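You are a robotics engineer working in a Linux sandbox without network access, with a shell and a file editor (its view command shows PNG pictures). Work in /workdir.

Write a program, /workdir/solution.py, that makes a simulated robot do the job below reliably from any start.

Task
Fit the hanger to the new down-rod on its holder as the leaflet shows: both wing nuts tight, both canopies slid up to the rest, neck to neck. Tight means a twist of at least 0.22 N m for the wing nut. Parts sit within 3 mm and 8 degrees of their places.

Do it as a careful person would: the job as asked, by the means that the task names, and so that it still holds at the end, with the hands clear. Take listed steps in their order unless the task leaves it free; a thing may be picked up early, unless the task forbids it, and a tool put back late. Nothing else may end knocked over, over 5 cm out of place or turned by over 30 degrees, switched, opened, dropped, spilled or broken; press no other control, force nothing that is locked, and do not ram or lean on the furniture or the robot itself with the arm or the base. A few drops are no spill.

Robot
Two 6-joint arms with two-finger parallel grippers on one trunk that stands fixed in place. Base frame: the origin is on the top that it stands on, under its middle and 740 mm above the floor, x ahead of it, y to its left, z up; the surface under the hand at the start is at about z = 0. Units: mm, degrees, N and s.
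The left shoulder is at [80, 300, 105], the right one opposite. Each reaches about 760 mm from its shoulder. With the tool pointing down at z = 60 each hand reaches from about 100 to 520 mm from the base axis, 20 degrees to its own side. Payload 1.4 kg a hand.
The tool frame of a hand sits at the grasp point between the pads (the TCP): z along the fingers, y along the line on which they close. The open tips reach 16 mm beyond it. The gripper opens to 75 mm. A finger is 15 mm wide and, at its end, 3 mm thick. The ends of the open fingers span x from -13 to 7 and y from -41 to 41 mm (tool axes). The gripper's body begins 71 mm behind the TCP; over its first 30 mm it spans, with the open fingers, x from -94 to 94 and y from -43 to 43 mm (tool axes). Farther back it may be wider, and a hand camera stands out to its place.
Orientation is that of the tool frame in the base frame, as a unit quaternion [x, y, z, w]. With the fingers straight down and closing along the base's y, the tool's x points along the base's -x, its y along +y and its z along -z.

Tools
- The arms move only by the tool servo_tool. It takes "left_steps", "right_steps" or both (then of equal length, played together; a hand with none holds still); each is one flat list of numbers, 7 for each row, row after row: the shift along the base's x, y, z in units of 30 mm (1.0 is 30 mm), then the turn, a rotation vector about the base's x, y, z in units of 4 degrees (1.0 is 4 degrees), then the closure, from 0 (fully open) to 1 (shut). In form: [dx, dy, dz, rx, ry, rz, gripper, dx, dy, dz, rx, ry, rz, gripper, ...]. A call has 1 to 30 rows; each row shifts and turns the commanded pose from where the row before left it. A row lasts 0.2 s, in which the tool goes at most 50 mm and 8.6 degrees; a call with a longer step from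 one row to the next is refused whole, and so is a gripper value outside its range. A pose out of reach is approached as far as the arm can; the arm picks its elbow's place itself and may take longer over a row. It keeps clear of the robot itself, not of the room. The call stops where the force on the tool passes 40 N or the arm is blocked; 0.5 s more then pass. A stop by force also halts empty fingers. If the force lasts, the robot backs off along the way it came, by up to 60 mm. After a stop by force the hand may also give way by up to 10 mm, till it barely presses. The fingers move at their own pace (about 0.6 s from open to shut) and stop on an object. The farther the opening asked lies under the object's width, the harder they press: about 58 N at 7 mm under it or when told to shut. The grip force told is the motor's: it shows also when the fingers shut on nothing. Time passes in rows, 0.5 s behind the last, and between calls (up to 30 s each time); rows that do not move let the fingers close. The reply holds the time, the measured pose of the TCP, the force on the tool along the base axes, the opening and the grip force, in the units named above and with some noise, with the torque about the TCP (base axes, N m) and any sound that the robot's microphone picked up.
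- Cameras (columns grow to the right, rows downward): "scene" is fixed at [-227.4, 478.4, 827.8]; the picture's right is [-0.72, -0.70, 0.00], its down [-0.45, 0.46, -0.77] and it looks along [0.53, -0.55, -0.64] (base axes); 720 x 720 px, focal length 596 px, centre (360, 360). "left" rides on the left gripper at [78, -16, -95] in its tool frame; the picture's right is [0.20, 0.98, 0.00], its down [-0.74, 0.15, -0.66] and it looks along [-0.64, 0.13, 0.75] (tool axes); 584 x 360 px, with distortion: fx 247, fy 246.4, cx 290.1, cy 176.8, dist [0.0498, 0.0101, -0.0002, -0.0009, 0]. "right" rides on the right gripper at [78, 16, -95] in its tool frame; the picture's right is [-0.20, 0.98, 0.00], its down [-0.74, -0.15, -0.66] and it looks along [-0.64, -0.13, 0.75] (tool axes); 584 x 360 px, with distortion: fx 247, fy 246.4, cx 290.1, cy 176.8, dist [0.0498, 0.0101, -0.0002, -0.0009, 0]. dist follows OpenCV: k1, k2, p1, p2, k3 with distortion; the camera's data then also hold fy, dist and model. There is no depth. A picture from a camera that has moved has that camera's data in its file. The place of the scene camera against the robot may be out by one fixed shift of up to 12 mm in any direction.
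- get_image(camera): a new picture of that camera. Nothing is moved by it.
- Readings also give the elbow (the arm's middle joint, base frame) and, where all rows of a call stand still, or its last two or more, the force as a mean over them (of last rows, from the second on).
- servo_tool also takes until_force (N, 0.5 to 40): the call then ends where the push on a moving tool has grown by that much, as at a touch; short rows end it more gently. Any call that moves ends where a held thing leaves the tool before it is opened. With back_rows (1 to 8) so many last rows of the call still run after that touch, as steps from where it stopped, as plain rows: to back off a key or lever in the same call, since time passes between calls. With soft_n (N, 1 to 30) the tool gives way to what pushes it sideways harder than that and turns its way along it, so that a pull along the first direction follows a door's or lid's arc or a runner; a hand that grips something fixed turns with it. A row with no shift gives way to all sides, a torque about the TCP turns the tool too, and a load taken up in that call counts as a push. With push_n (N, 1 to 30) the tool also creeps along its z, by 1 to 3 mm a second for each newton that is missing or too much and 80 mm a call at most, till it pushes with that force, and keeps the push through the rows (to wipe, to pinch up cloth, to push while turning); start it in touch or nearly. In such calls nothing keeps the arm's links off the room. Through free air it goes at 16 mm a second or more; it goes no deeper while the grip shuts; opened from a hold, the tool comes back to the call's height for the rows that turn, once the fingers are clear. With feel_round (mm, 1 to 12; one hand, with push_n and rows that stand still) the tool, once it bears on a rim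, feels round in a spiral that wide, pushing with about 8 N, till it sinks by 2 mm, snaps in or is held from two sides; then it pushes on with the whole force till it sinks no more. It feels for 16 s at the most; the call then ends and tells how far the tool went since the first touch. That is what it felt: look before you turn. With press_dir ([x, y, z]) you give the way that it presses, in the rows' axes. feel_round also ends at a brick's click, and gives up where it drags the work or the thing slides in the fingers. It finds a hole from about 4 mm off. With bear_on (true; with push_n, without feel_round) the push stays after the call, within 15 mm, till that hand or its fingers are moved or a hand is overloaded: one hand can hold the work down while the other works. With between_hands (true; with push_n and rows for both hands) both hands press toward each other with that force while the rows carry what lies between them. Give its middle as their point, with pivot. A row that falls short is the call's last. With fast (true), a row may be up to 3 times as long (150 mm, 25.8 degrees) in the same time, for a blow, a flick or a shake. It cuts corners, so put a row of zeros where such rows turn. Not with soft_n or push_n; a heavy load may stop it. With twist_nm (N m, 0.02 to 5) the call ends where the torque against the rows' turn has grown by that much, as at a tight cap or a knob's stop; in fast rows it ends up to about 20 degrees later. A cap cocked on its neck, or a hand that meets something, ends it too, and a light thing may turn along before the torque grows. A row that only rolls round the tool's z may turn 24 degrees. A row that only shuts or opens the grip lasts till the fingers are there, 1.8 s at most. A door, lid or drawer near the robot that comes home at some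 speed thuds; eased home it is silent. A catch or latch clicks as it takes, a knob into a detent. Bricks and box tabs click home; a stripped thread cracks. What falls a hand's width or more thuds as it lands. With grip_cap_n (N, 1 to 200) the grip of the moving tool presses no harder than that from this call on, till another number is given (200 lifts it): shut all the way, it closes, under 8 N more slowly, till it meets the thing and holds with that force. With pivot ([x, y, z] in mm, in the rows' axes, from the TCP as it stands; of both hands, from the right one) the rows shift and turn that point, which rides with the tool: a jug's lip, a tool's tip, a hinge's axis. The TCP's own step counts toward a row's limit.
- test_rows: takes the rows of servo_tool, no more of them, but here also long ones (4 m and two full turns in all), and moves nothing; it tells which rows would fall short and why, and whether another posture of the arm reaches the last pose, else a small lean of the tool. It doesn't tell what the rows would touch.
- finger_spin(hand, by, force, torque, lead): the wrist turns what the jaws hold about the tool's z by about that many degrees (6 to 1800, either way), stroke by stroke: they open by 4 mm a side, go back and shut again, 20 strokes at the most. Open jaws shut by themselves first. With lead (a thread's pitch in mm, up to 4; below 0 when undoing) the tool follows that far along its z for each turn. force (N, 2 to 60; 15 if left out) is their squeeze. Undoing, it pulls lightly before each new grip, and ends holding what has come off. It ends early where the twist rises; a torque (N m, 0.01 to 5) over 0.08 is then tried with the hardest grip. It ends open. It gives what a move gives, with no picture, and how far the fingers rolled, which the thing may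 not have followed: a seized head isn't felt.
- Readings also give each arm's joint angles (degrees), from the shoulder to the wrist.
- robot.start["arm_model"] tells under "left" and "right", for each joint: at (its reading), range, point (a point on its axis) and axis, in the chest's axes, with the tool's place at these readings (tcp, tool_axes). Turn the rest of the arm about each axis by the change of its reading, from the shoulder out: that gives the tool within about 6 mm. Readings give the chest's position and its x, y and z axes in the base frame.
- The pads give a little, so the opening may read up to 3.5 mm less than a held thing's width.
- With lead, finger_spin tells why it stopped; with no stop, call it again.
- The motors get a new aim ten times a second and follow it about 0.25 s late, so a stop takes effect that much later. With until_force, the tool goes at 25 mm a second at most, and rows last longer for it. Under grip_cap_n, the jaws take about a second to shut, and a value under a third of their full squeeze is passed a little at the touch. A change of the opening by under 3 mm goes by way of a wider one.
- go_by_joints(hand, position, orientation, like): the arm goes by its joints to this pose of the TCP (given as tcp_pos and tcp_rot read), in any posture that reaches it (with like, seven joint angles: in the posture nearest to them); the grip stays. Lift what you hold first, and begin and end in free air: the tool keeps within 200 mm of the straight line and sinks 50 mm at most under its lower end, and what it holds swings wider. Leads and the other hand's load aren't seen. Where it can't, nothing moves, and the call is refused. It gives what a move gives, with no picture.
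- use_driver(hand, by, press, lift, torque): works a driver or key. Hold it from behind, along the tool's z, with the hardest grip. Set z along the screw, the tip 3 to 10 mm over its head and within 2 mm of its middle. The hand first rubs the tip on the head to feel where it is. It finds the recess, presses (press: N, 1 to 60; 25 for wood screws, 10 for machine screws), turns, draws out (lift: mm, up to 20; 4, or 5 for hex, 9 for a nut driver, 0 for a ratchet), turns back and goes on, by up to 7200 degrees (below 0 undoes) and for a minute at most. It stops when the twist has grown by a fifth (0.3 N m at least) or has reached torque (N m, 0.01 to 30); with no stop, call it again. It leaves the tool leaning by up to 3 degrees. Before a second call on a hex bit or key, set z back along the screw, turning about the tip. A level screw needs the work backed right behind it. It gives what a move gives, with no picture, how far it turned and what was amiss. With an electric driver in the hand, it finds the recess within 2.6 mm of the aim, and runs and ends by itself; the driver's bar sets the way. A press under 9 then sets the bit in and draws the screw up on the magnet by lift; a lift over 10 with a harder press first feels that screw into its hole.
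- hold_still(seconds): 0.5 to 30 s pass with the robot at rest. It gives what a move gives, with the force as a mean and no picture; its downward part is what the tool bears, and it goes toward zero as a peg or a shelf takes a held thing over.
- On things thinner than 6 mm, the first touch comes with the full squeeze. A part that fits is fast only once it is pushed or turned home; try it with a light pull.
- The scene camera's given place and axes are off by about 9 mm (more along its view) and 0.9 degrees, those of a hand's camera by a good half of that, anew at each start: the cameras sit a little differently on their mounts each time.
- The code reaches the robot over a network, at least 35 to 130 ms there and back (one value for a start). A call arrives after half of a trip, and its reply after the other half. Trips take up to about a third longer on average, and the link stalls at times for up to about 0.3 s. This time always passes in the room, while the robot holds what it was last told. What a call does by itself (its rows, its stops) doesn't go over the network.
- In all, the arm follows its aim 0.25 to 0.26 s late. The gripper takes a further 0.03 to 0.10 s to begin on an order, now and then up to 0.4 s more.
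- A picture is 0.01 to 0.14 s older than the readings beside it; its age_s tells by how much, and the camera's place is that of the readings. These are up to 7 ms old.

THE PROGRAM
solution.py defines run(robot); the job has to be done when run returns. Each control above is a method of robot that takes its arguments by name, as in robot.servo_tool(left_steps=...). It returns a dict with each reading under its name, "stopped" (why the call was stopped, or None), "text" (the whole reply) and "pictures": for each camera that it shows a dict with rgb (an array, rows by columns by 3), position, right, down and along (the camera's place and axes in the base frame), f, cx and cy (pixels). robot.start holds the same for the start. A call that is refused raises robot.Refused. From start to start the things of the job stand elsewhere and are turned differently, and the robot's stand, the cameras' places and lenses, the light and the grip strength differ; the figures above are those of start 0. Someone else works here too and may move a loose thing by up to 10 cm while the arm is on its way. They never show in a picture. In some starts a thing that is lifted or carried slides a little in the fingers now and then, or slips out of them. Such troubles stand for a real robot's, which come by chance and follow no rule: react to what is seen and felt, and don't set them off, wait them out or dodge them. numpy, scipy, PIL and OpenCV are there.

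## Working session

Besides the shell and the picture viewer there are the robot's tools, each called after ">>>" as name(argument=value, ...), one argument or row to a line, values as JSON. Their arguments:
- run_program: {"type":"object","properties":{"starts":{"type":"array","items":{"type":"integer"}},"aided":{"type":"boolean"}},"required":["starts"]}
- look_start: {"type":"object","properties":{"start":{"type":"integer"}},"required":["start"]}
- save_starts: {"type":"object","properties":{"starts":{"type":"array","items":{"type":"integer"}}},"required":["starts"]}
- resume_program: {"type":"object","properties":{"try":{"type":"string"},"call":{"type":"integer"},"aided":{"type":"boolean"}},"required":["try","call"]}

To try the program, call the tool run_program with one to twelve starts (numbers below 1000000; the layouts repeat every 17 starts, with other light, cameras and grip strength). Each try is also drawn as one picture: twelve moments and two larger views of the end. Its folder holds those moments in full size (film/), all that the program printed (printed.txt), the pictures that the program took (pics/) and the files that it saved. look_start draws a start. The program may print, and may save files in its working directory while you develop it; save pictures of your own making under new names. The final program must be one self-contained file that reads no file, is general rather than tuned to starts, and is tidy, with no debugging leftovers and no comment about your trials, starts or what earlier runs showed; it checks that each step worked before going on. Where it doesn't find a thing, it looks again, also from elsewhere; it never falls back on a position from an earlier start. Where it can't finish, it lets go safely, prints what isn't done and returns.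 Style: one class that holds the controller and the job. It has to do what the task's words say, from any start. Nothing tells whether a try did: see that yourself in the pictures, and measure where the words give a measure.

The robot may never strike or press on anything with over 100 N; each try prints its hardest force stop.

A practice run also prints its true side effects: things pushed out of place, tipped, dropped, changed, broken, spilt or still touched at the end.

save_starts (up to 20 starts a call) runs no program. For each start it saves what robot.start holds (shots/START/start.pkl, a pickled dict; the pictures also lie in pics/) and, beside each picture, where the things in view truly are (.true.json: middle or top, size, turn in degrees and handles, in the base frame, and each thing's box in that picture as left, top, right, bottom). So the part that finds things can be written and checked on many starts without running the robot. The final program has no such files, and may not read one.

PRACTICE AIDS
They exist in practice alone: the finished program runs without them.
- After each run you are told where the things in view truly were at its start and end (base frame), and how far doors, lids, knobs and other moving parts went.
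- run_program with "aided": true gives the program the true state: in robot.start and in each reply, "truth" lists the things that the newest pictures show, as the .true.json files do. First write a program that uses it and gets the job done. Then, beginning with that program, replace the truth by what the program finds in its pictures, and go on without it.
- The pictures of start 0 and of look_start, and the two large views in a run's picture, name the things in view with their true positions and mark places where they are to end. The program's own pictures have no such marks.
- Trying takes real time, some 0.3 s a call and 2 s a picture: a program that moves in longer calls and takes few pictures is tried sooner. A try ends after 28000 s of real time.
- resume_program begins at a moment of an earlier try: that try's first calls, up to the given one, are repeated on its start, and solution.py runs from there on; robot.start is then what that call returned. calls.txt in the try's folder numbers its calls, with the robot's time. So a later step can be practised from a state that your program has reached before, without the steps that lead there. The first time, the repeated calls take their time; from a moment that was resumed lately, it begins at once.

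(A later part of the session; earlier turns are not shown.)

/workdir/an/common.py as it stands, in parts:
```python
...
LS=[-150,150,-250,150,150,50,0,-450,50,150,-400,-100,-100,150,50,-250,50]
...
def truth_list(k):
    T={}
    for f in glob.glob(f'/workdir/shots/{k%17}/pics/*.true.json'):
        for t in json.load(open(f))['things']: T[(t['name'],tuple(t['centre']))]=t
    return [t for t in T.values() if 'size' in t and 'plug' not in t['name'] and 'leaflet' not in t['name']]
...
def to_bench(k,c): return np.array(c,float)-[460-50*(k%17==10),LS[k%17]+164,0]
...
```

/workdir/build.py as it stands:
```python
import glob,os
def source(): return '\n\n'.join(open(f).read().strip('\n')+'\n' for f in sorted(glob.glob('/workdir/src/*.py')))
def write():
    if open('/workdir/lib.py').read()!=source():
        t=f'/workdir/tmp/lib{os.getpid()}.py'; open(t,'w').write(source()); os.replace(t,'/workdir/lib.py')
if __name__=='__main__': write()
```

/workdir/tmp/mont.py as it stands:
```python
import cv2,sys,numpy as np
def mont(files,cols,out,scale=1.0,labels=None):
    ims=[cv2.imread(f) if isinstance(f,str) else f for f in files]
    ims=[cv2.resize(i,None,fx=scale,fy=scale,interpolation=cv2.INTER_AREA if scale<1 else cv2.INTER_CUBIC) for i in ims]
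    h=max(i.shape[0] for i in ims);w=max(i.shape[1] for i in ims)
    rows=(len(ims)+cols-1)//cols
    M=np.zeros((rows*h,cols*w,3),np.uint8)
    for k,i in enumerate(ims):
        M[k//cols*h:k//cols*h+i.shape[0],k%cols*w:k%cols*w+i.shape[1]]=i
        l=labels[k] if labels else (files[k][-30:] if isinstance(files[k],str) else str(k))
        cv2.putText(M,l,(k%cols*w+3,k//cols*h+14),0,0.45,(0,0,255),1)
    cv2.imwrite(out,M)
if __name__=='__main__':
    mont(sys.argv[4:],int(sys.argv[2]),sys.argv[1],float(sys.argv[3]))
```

```bash
cd /workdir; sed -n '20,152p' src/b_models.py | cut -c1-170; grep -n -A3 "^CANOPY_PROFILE" src/b_models.py; sed -n '/^def kind_of/,/^$/p;/^def nearest_rest/,/^$/p;/^def thing_of/,/^$/p;/^def on_mat/,/^$/p;/^def pinching/,/^$/p' src/*.py
```

```text
def distances(solids, points):
    """Signed distances (solids, points)."""
    axes = solids[:, 3:12].reshape(-1, 3, 3).astype(np.float32)
    local = np.abs(axes @ points.T.astype(np.float32) - axes @ solids[:, :3, None].astype(np.float32))
    is_round = solids[:, 15] > 0
    local[is_round, 0] = np.hypot(local[is_round, 0], local[is_round, 1])
    local[is_round, 1] = -1e3
    local -= solids[:, 12:15, None].astype(np.float32)
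    return np.sqrt((np.maximum(local, 0) ** 2).sum(1)) + np.minimum(local.max(1), 0)


def screened(solids, eyes, points):
    """Whether any solid, taken as a box, stands between each eye and each point: (eyes, points)."""
    hidden = np.zeros((len(eyes), len(points)), bool)
    for solid in solids.astype(np.float32):
        axes = solid[3:12].reshape(3, 3).T
        start, end = (((places - solid[:3]) @ axes).astype(np.float32) for places in (eyes, points))
        pace = 1 / (end - start[:, None] + 1e-4)
        first, second = ((side * solid[12:15] - start[:, None]) * pace for side in (-1, 1))
        enter, leave = np.minimum(first, second).max(2), np.maximum(first, second).min(2)
        hidden |= (enter < leave) & (enter < 1) & (leave > 0)
    return hidden


def beads(start, end, radius, count):
    return np.c_[np.linspace(start, end, count), np.full(count, radius)]


# --------------------------------------------------------------------------
# The gripper, in the tool's frame
# --------------------------------------------------------------------------

TIP = 16.0
OPEN = 75.0
# Sections of a finger: z, front x, back x, inner and outer face from the jaw's plane.
FINGER = np.array([[-56, 6.2, -86.0, 4.3, 24.0], [-44, 5.8, -63.0, 3.2, 20.9], [-32, 5.8, -47.9, 1.9, 15.9],
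                   [-20, 5.7, -36.5, 1.1, 10.8], [-8, 5.4, -25.2, 0.0, 6.8], [4, 5.55, -15.9, 0.0, 4.7],
                   [12, 5.4, -9.1, 0.0, 3.4], [TIP, 5.1, -4.6, 0.0, 2.8]])
# The finger as it touches things: the pad's back corner stands out.
PAD = np.minimum(FINGER, [np.inf, np.inf, -10, np.inf, np.inf])
BODY_BALLS = np.concatenate([
    beads([-84, -36, -78], [-4, -36, -78], 16, 4), beads([-84, 36, -78], [-4, 36, -78], 16, 4),
    beads([-84, 0, -78], [-4, 0, -78], 16, 4), beads([-44, 0, -105], [-44, 0, -175], 36, 3),
    [[-80, 0, -105, 22]], beads([0, 0, -135], [55, 0, -115], 15, 3)])
LINK_BALLS = ((1, beads([0, 0, 170], [0, 0, 264], 48, 3)), (2, beads([-60, 0, 40], [-60, 0, 245], 42, 5)),
              (3, np.r_[beads([-40, 0, 10], [0, 0, 74], 42, 3), beads([-45, 0, 74], [-70, 0, 74], 34, 2)]))


def finger_mesh(width):
    fingers = []
    for side in (-1, 1):
        rings = []
        for z, front, back, inner, outer in FINGER:
            low, high = sorted((side * (width / 2 + inner), side * (width / 2 + outer)))
            rings.append(ring([[back, low], [front, low], [front, high], [back, high]], z))
        fingers.append(loft(rings + [rings[-1] * 0 + rings[-1].mean(0)], HAND))
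    return joined(*fingers)


def gripper_mask(view, tool, width):
    """Where the gripper covers its own camera's picture."""
    mask = np.zeros(view.rgb.shape[:2], np.uint8)
    roots = [box(-60, 8, *sorted((side * width / 2, side * (width / 2 + 27))), -68, -47) for side in (-1, 1)]
    for quad in project(view, apply(tool, joined(finger_mesh(width), *roots).quads)):
        cv2.fillConvexPoly(mask, np.round(quad.clip(-2000, 2000) * 8).astype(np.int32), 1, shift=3)
    mask[int(project(view, apply(tool, [[-5, -40, -60], [-5, 40, -60]]))[:, 1].min()) - 12:] = 1
    return cv2.dilate(mask, cv2.getStructuringElement(cv2.MORPH_ELLIPSE, (5, 5)))


def finger_balls():
    """Balls (x, y from the jaw's plane, z, radius) over one finger."""
    balls = []
    for z in (TIP, 13, 10, 6, 2, -3, -9, -16, -24, -33, -44, -56, -64):
        front, back, inner, outer = (np.interp(z, PAD[:, 0], column) for column in PAD.T[1:])
        count = int((front - back) / (4 + (TIP - z) / 5)) + 2
        balls += [beads([back, y, z], [front, y, z], max(0, -z - 3) / 16, count) for y in (inner, outer)]
    return np.concatenate(balls)


FINGER_BALLS = finger_balls()


def gripper_balls(hand, width):
    finger = FINGER_BALLS + [0, width / 2, 0, 0]
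    camera = [[85, -18 if hand == "left" else 18, -103, 20]]
    return np.concatenate([finger, finger * [1, -1, 1, 1], BODY_BALLS, camera])


# --------------------------------------------------------------------------
# The bench, in a frame on the table under the holder's outer pocket
# --------------------------------------------------------------------------

PITCH = 64.0
HOLDER_TOP = 40.0
POCKET_DEPTH = 5.5
REST_END = -221.0


def plate_with_hole(x, y0, y1, low, high, hole, floor, material):
    """A block of half width x with an upright hole down to the floor; the hole's outline starts towards +x."""
    middle, count = hole.mean(0), len(hole)
    corners = np.array([[x, middle[1]], [x, y1], [-x, y1], [-x, middle[1]], [-x, y0], [x, y0], [x, middle[1]]])
    marks = np.round(np.array([0, 0.14, 0.36, 0.5, 0.64, 0.86, 1]) * count)
    rim = np.stack([np.interp(np.arange(count), marks, column) for column in corners.T], 1)
    rings = [ring(hole, low), ring(rim, low), ring(rim, high), ring(hole, high), ring(hole, floor)]
    return loft(rings + [ring(rim, low) if floor == low else ring(hole * 0 + middle, floor)], material)


def bench_models():
    """The mesh and the solids of the holder, the tray, the racks and the peg board."""
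    boxes = [(-26, 26, -207, -92, 0, 8), (-26, 26, REST_END, -207, 0, 43), (-174.8, 70, 86.1, 236.1, 0, 8),
             (-143, -127, -214, 46, 0, 3), (-168.3, -152.5, -505, -315, 0, 3), (65, 78, -632, -448, 0, 77.5)]
    meshes = [plate_with_hole(26, low, high, 0, HOLDER_TOP, circle(9, 6) + [0, y], HOLDER_TOP - 0.1, WOOD)
              for y, low, high in ((0, -32, 26), (-PITCH, -92, -32))]
    meshes[0].materials[-6:] = OTHER
    solids = [block(-26, 26, -92, 26, 0, HOLDER_TOP)]
    for side in (-1, 1):
        boxes += [(*sorted((side * 10.5, side * 20)), REST_END, -207, 43, 54),
                  (-166.8, -133, 157.1 + side * 38, 165.1 + side * 38, 8, 16),
                  (-179.3, -141.5, -418 + side * 95.4, -402 + side * 95.4, 0, 8)]
        boxes += [(x, x + 7.6, -418 + side * 95.4, -402 + side * 95.4, 8, 16) for x in (-179.3, -149.1)]
        boxes += [(-151, -119, -88 + side * y, -80 + side * y, 0, 12) for y in (48, 92)]
        cup, peg = pose((39.5, 161.1 + side * 38, 0)), pose((65, -540 + side * 54, 52), turn(Y, -81))
        meshes += [placed(tube(12, 8.8, 8, 11.5, WOOD, 16), cup),
                   placed(lathe([(8.5, 0), (8.5, 56), (0, 56)], WOOD, 16), peg)]
        solids += [drum(12, 0, 11.5, cup), drum(9, 0, 57, peg)]
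    solids += [block(*sizes) for sizes in boxes]
    return joined(*meshes, *[box(*sizes) for sizes in boxes]), np.concatenate(solids)


BENCH_MESH, WOODEN_SOLIDS = bench_models()
# The leaflet on its stand, the wall with its window, and the test board with its lamp, motor and leads.
210:CANOPY_PROFILE = np.array([(10.4, -26), (13.7, -26), *DOME, (40, 25.5), (38.35, 25.5),
211-                           *[(radius - 1.6, z + 1) for radius, z in DOME[:0:-1]],
212-                           (10.4, -6.9), (10.4, -26), (13.7, -26)])
213-TILTS = np.arange(-37.5, 60.1, 7.5)
def pinching(point, closing, down, tilt, depth):
    """The tool pose that comes along down, tilted about the closing direction, and reaches depth past the point."""
    return pose(point, np.c_[np.cross(closing, down), closing, down] @ turn(Y, -tilt)) @ pose(-pad_point(tilt, depth))

def kind_of(name, mass, mesh, solids, balls, pinches, turns, flips, rests, spare=(), holds=(), slack=9, force=200,
            contrast=1.0, tilt=35.0, fuss=7.0):
    """turns and flips give the part's symmetry; rests are its tilts about x and y when it lies on a flat top.

def thing_of(kind, frame, spread):
    """A part as it is known to lie, with what has been done to it."""
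    return Record(kind=kind, frame=frame, spread=spread, staged=False, replans=0, pushes=0, hanging=False, plan=None)

def nearest_rest(kind, frame):
    """How a part that is let go at this frame is likely to come to lie on the mat."""
    rests = np.concatenate([rest @ kind.symmetries for rest in kind.rests])
    rest = rests[(rests[:, 2, :3] @ frame[2, :3]).argmax()]
    return pose((*frame[:2, 3], rest[2, 3]), turn_onto(frame[:3, :3] @ rest[2, :3], Z) @ frame[:3, :3])

def on_mat(kind, frames, solids, any_way_round=True):
    """Those of the frames at which the part has room."""
    roomy = [frame for frame in frames if distances(solids, apply(frame, kind.surface[::20])).min() > 8]
    return target_of(roomy, care=0, any_way_round=any_way_round)
```

```bash
cd /workdir; cd an; python - <<'E'
from common import *
for k in range(17):
    print(k,LS[k],[ (tuple(to_bench(k,t['centre']).astype(int).tolist()),t['tilt'],t['yaw']) for t in truth_list(k) if 'canopy' in t['name']])
E
cd ..; for r in runs/02[1-5]*; do k=${r##*start}; if [ $((k%17)) = 9 ]; then echo $r; grep -n "CHECKPOINT the second\|PLAN canopy\|TROUBLE\|PLAN shove\|PLAN aside" $r/log.txt | tail -7 | cut -c1-170; fi; done
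```

```text
0 -150 [((-22, -415, 26), 90, 11.0)]
1 150 [((-243, -509, 26), 90, -67.0), ((-128, -605, 26), 90, -59.0)]
2 -250 [((-51, -286, 26), 90, -98.0), ((142, -534, 26), 90, 93.0)]
3 150 [((-319, -303, 26), 90, -98.0), ((134, -654, 26), 103, 134.0)]
4 150 [((-98, -317, 26), 90, 28.0), ((-48, -657, 26), 90, 100.0)]
5 50 [((-12, -264, 26), 90, -4.0), ((-115, -660, 26), 90, -150.0)]
6 0 [((7, -282, 26), 53, 97.0), ((-349, -322, 26), 90, -60.0)]
7 -450 [((-22, -408, 26), 90, 129.0), ((-118, -497, 26), 90, 101.0)]
8 50 [((-32, -550, 26), 53, -44.0), ((-62, -397, 26), 90, 22.0)]
9 150 [((119, -501, 26), 35, -145.0), ((-67, -528, 26), 90, -108.0)]
10 -400 [((-44, -270, 26), 90, 34.0), ((-19, -537, 26), 53, 3.0)]
11 -100 [((-46, -434, 26), 90, 99.0), ((-79, -517, 26), 90, 64.0)]
12 -100 [((-135, -461, 26), 90, 160.0), ((-6, -644, 26), 35, 60.0)]
13 150 [((-11, -348, 26), 90, 78.0), ((147, -523, 26), 90, -9.0)]
14 50 [((-209, -549, 26), 90, 69.0), ((129, -541, 26), 90, -32.0)]
15 -250 [((-34, -532, 26), 90, -84.0), ((-18, -301, 26), 90, 158.0)]
16 50 [((-45, -511, 26), 90, 34.0), ((148, -493, 26), 90, -62.0)]
runs/022_start519
565:#672 t1294 c213 PLAN canopy right 2.37 0.0 False 3.0 [0. 0. 1.] [-280.   -360.     26.07] 0
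577:#688 t1356 c243 PLAN canopy left 2.3 95.9 False 27.0 [0. 0. 1.] [   0.  -246.6   52.5] 0
612:#721 t1414 c250 CHECKPOINT the second canopy rss 396
613:#721 t1414 c256 PLAN canopy right 2.26 0.0 True 3.0 [0.34 0.   0.94] [-280.   -360.     28.21] 0
624:#737 t1464 c265 CHECKPOINT the second canopy rss 396
625:#737 t1464 c265 PLAN canopy right 1.3 76.8 False 3.0 [0. 0. 1.] [   0.  -298.6   52.5] 0
663:#773 t1518 c271 CHECKPOINT the second canopy rss 396
runs/023_start689
582:#686 t1279 c175 PLAN canopy right 1.89 0.0 False 3.0 [0. 0. 1.] [-280.   -360.     26.07] 0
594:#701 t1315 c178 PLAN canopy left 1.83 95.9 False 27.0 [0. 0. 1.] [   0.  -246.6   52.5] 0
629:#734 t1374 c183 CHECKPOINT the second canopy rss 382
630:#734 t1374 c185 PLAN canopy right 3.41 0.0 True 3.0 [0.34 0.   0.94] [-280.  -360.    28.3] 0
641:#750 t1412 c188 CHECKPOINT the second canopy rss 382
642:#750 t1412 c189 PLAN canopy right 1.14 76.8 False 3.0 [0. 0. 1.] [   0.  -298.6   52.5] 0
674:#780 t1457 c192 CHECKPOINT the second canopy rss 382
runs/024_start859
598:#690 t1286 c168 PLAN canopy right 1.74 0.0 False 3.0 [0. 0. 1.] [-280.   -360.     26.07] 0
610:#706 t1323 c171 PLAN canopy left 1.7 95.9 False 27.0 [0. 0. 1.] [   0.  -246.6   52.5] 0
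645:#740 t1388 c179 CHECKPOINT the second canopy rss 317
646:#740 t1388 c181 PLAN canopy right 7.08 0.0 True 3.0 [0. 0. 1.] [-280.   -360.     28.22] 0
657:#756 t1428 c186 CHECKPOINT the second canopy rss 317
658:#756 t1428 c186 PLAN canopy right 1.58 76.8 False 3.0 [0. 0. 1.] [   0.  -298.6   52.5] 0
690:#788 t1481 c191 CHECKPOINT the second canopy rss 317
runs/025_start1029
691:#754 t1386 c167 PLAN aside canopy 0.0 False [-280.   -360.     26.07] [ 0.72 -0.42  0.55]
696:#760 t1398 c168 CHECKPOINT the second canopy rss 299
697:#760 t1398 c169 PLAN canopy right 1.31 76.8 False 3.0 [0. 0. 1.] [   0.  -298.6   52.5] 0
704:#769 t1411 c170 TROUBLE Trouble the canopy has slipped
705:#769 t1411 c170 CHECKPOINT the second canopy rss 299
713:#786 t1442 c177 PLAN canopy right 2.91 76.8 False 3.0 [0. 0. 1.] [   0.  -298.6   52.5] 0
745:#817 t1488 c180 CHECKPOINT the second canopy rss 299
```

```bash
cd /workdir; sed -n '/^def joints_for/,/^$/p;/^def joint_margin/,/^$/p;/^def subset/,/^$/p;/^def pad_point/,/^$/p;/^def pinches_round/,/^$/p;/^def lattice/,/^$/p' src/*.py; sed -n '/^def kind_of/,/^KINDS/p' src/b_models.py; cat setm.py; cd an; python - <<'E'
from common import *
P=np.array([[*t['centre'][:2],*to_bench(k,t['centre'])[:2]] for k in range(17) for t in truth_list(k)])
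d=np.minimum(np.hypot(P[:,0]-80,P[:,1]-300),np.hypot(P[:,0]-80,P[:,1]+300))
print(len(P),np.percentile(P,[0,2,50,98,100],axis=0),np.percentile(d,[0,2,10,50,90,98,100]))
E
```

```text
def joints_for(root, tool):
    """Joint angles for tool poses (..., 4, 4); out of reach, the elbow's angle falls below its range."""
    tool = inverse(root) @ tool
    axes = tool[..., :3, :3]
    wrist = tool[..., :3, 3] - axes @ WRIST_TO_TOOL
    base = np.arctan2(wrist[..., 1], wrist[..., 0])
    cos, sin = np.cos(base)[..., None], np.sin(base)[..., None]
    ahead = cos * axes[..., 0, :] + sin * axes[..., 1, :]
    aside = cos * axes[..., 1, :] - sin * axes[..., 0, :]
    pitch = np.arctan2(ahead[..., 2], axes[..., 2, 2]) % (2 * np.pi)
    yaw = -np.arcsin(np.clip(aside[..., 2], -1, 1))
    roll = np.arctan2(aside[..., 0], aside[..., 1])
    link = JOINT_STEPS[4, 2]
    reach = np.hypot(wrist[..., 0], wrist[..., 1]) - JOINT_STEPS[1, 0] - link * np.sin(pitch)
    height = wrist[..., 2] - link * np.cos(pitch)
    upper, fore = JOINT_STEPS[2, 2], np.linalg.norm(JOINT_STEPS[3])
    cosine = (reach ** 2 + height ** 2 - upper ** 2 - fore ** 2) / (2 * upper * fore)
    bend = np.arccos(np.clip(cosine, -1, 1))
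    shoulder = np.arctan2(reach, height) - np.arctan2(fore * np.sin(bend), upper + fore * np.cos(bend))
    elbow = bend + np.arctan2(-JOINT_STEPS[3, 0], JOINT_STEPS[3, 2])
    return np.degrees(np.stack([base, shoulder, elbow, pitch - shoulder - elbow, yaw, roll], -1))

def joint_margin(joints, reserve=0):
    return np.minimum(joints - JOINT_LOW + reserve, JOINT_HIGH - joints).min(-1)

def pad_point(tilt, depth):
    """The point of the pad that lies depth above the finger's lowest point, with the camera tilted down by tilt."""
    aside, _, down = turn(Y, -tilt)
    corners = np.array([[PAD[-1, 1], 0, TIP], [PAD[-1, 2], 0, TIP]])
    low, high = corners[np.argsort(-corners @ down)]
    share = min(0.5, 0.45 * depth / max((low - high) @ down, 1e-6))
    return ((low + share * (high - low)) @ aside) * aside + (low @ down - depth) * down

def pinches_round(heights, width, depths, count=24):
    """Pinches (point, closing direction, width, depth of the fingertips under the point) across a round part."""
    return [[0, 0, z, *direction, 0, width, depth]
            for z in heights for direction in circle(1, count) for depth in depths]

def lattice(*axes):
    return np.stack(np.meshgrid(*axes, indexing="ij"), -1).reshape(-1, len(axes))

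def subset(line, keep):
    return Record(**{name: values[keep] for name, values in vars(line).items()})

def kind_of(name, mass, mesh, solids, balls, pinches, turns, flips, rests, spare=(), holds=(), slack=9, force=200,
            contrast=1.0, tilt=35.0, fuss=7.0):
    """turns and flips give the part's symmetry; rests are its tilts about x and y when it lies on a flat top.

    Spare pinches serve only to fetch it out of an awkward place. A grasp that leans by tilt costs 1, and where
    a plan costs more than fuss the part is first laid down in a better place.
    """
    rotations = [turn(Z, angle) @ turn(X, flip)
                 for angle in np.arange(turns) * 360 / turns for flip in (0, 180)[:1 + flips]]
    corners = np.unique(mesh.quads.reshape(-1, 3).round(2), axis=0)
    rests = [turn([*angles, 0]) for angles in rests]
    return Record(name=name, mass=mass, mesh=mesh, solids=np.concatenate(solids), balls=np.array(balls, float),
                  corners=corners, surface=surface_points(mesh, 3000), radius=np.linalg.norm(corners, axis=1).max(),
                  pinches=np.reshape(pinches, (-1, 8)), all_pinches=np.array([*pinches, *spare], float),
                  holds=list(holds), slack=slack, force=force, contrast=contrast, tilt=tilt, fuss=fuss,
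                  turns=turns, flips=flips, symmetries=np.array([pose(rotation=rotation) for rotation in rotations]),
                  rests=[pose((0, 0, -(corners @ rest[2]).min()), rest) for rest in rests])


def thing_of(kind, frame, spread):
    """A part as it is known to lie, with what has been done to it."""
    return Record(kind=kind, frame=frame, spread=spread, staged=False, replans=0, pushes=0, hanging=False, plan=None)


def unspun(kind, frame, like):
    """The frame of a round part, turned about its bore to be as near as can be to the other frame."""
    if kind.turns <= 6:
        return frame
    return pose(frame[:3, 3], turn_onto(like[:3, 2], frame[:3, 2]) @ like[:3, :3])


def nearest_rest(kind, frame):
    """How a part that is let go at this frame is likely to come to lie on the mat."""
    rests = np.concatenate([rest @ kind.symmetries for rest in kind.rests])
    rest = rests[(rests[:, 2, :3] @ frame[2, :3]).argmax()]
    return pose((*frame[:2, 3], rest[2, 3]), turn_onto(frame[:3, :3] @ rest[2, :3], Z) @ frame[:3, :3])


ROD_HOLE = 135.2
ALONG_X = pose(rotation=turn(Y, 90))
BOLT = kind_of("bolt", 0.015, bolt_mesh(), [drum(7.5, -21, -16), drum(4, -16, 21)], beads(-14 * Z, 14 * Z, 8, 3),
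               pinches_round((2, 10), 7.8, (3.5, 9)), 6, False, [(0, 0), (94.2, 0)],
               spare=pinches_round((-8, 17), 7.8, (3.5,)))
STRAP = kind_of("strap", 0.03, strap_mesh(), [block(-47, 47, -13, 13, -1.5, 1.5)],
                np.r_[beads([-45, -11, 0], [45, -11, 0], 3, 9), beads([-45, 11, 0], [45, 11, 0], 3, 9)],
                [[x, 0, 0, 0, side, 0, 26, 1.4] for x in (-14, -7, 0, 7, 14) for side in (-1, 1)], 2, True, [(0, 0)],
                spare=[[x, 0, 0, 0, side, 0, 26, 1.4] for x in (-35, -28, -21, 21, 28, 35) for side in (-1, 1)])
BUSH = kind_of("bush", 0.01, tube(6.4, 4.45, -9.1, 9.1, BRASS, 18), [drum(6.5, -9.3, 9.3)], beads(-4 * Z, 4 * Z, 8, 2),
               pinches_round((0,), 13, (2, 5)), 24, True, [(0, 0), (90, 0)],
               spare=pinches_round((-5, 5), 13, (2,)) + 6 * [[0, 0, 0, 0, 0, side, 18.4, 2] for side in (-1, 1)])
ROD = kind_of("rod", 0.08, rod_mesh(), [drum(9.5, -150, 150, ALONG_X)], beads(-145 * X, 145 * X, 10.5, 22),
              [[x, 0, 0, 0, *direction, 19, 6] for x in (-75, -55, -35, 35, 55, 75) for direction in circle(1, 24)],
              2, True, [(0, 0)], spare=[[0, 0, 0, 0, *direction, 19, 6] for direction in circle(1, 24)], fuss=3.2)
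REEL = kind_of("reel", 0.015, reel_mesh(), [drum(20, -9, 9)], np.c_[ring(circle(12, 8), 0), np.full(8, 11)],
               pinches_round((0,), 40, (8,)), 24, True, [(0, 0), (90, 0)], contrast=0.55,
               spare=pinches_round((-5, 5), 40, (3,))
               + [[*place, 0, 0, 0, side, 17.2, 3] for place in circle(13, 8) for side in (-1, 1)])
WASHER = kind_of("washer", 0.005, tube(11.95, 4.45, -0.8, 0.8, STEEL), [drum(12, -1, 1)],
                 np.c_[ring(circle(10, 8), 0), np.full(8, 2.5)], pinches_round((0,), 24, (0.9,)), 24, True, [(0, 0)],
                 force=12, tilt=22)
NUT = kind_of("wing nut", 0.01, nut_mesh(), [drum(7.5, -9, -0.5), block(-19.5, 19.5, -2, 2, -4, 9)],
              [[0, 0, -3, 8], [-13, 0, 3, 7], [13, 0, 3, 7]],
              [[0, 0, -4.5, 0, side, 0, 15, 3] for side in (-1, 1)]
              + [[0, 0, -4.5, side, 0, 0, 38.6, 3] for side in (-1, 1)], 2, False, [(0, 0), (123, 0), (90, 0)],
              spare=[[x, 0, 3.5, 0, side, 0, 3.6, 3] for x in (-14, 14) for side in (-1, 1)]
              + [[0, 0, 4, side, 0, 0, 38.6, 3] for side in (-1, 1)])
CANOPY = kind_of("canopy", 0.05, canopy_mesh(),
                 [drum(13.7, -26, -8), drum(24, -8, -3.5), drum(32, -3.5, 3), drum(40, 3, 26)],
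                 np.r_[np.c_[ring(circle(25, 10), 12), np.full(10, 17)], [[0, 0, -14, 17]]],
                 [], 24, False, [(0, 0), (56.7, 0), (180, 0)], holds=canopy_holds(), slack=12,
                 spare=pinches_round((-22, -17), 27, (3,))
                 + [[*39.2 * out, 23.5, *side * out, 0, 3, 3] for out in circle(1, 36) for side in (-1, 1)])
KINDS = (CANOPY, ROD, STRAP, REEL, WASHER, BOLT, NUT, BUSH)
"""Replace defs in src/*.py by those on stdin (same name); new ones go after the one before; '#del name', '#after name'."""
import sys,re,glob,ast
def spans(path):
    s=open(path).read(); out={}
    for n in ast.parse(s).body:
        for m in ([n] if isinstance(n,ast.FunctionDef) else n.body if isinstance(n,ast.ClassDef) else []):
            if isinstance(m,ast.FunctionDef): out[(m.name,m is not n)]=(min([m.lineno]+[d.lineno for d in m.decorator_list])-1,m.end_lineno)
    return s.split('\n'),out
def find(name,meth):
    for p in sorted(glob.glob('/workdir/src/*.py')):
        L,S=spans(p)
        for k in ([(name,meth)] if meth is not None else [(name,True),(name,False)]):
            if k in S: return p,L,S[k],k[1]
text=sys.stdin.read(); blocks=[]; 
for line in text.split('\n'):
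    start=re.match(r'(    )?(def |@)|#del |#after ',line)
    if start and not (blocks and blocks[-1][-1].strip().startswith('@')) and not (start.group(1) and blocks and blocks[-1][0].startswith('def ') and not line.startswith('    def __') and 'self' not in line and '@' not in line): blocks.append([line])
    elif blocks: blocks[-1].append(line)
prev=None
for b in blocks:
    while not b[-1].strip(): b.pop()
    if b[0].startswith('#after'): prev=(b[0].split()[1],None); continue
    if b[0].startswith('#del'):
        for name in b[0].split()[1:]:
            p,L,(i,j),m=find(name,None); open(p,'w').write('\n'.join(L[:i]+L[j+(1 if m else 2):]))
        continue
    name=re.search(r'def (\w+)','\n'.join(b)).group(1); meth=b[0].startswith(' '); f=find(name,meth)
    if f: p,L,(i,j),_=f; L[i:j]=b
    else: p,L,(i,j),_=find(*prev); L[j:j]=['']*(1 if meth else 2)+b; print('new',name)
    open(p,'w').write('\n'.join(L)); prev=(name,meth)
216 [[ 111.  -783.  -349.  -660. ]
 [ 143.8 -619.4 -310.5 -595.4]
 [ 382.    95.   -75.    28.5]
 [ 607.7  577.9  148.7  299. ]
 [ 633.   613.   173.   318. ]] [ 96.63 147.57 203.41 346.64 513.1  561.07 618.95]
```

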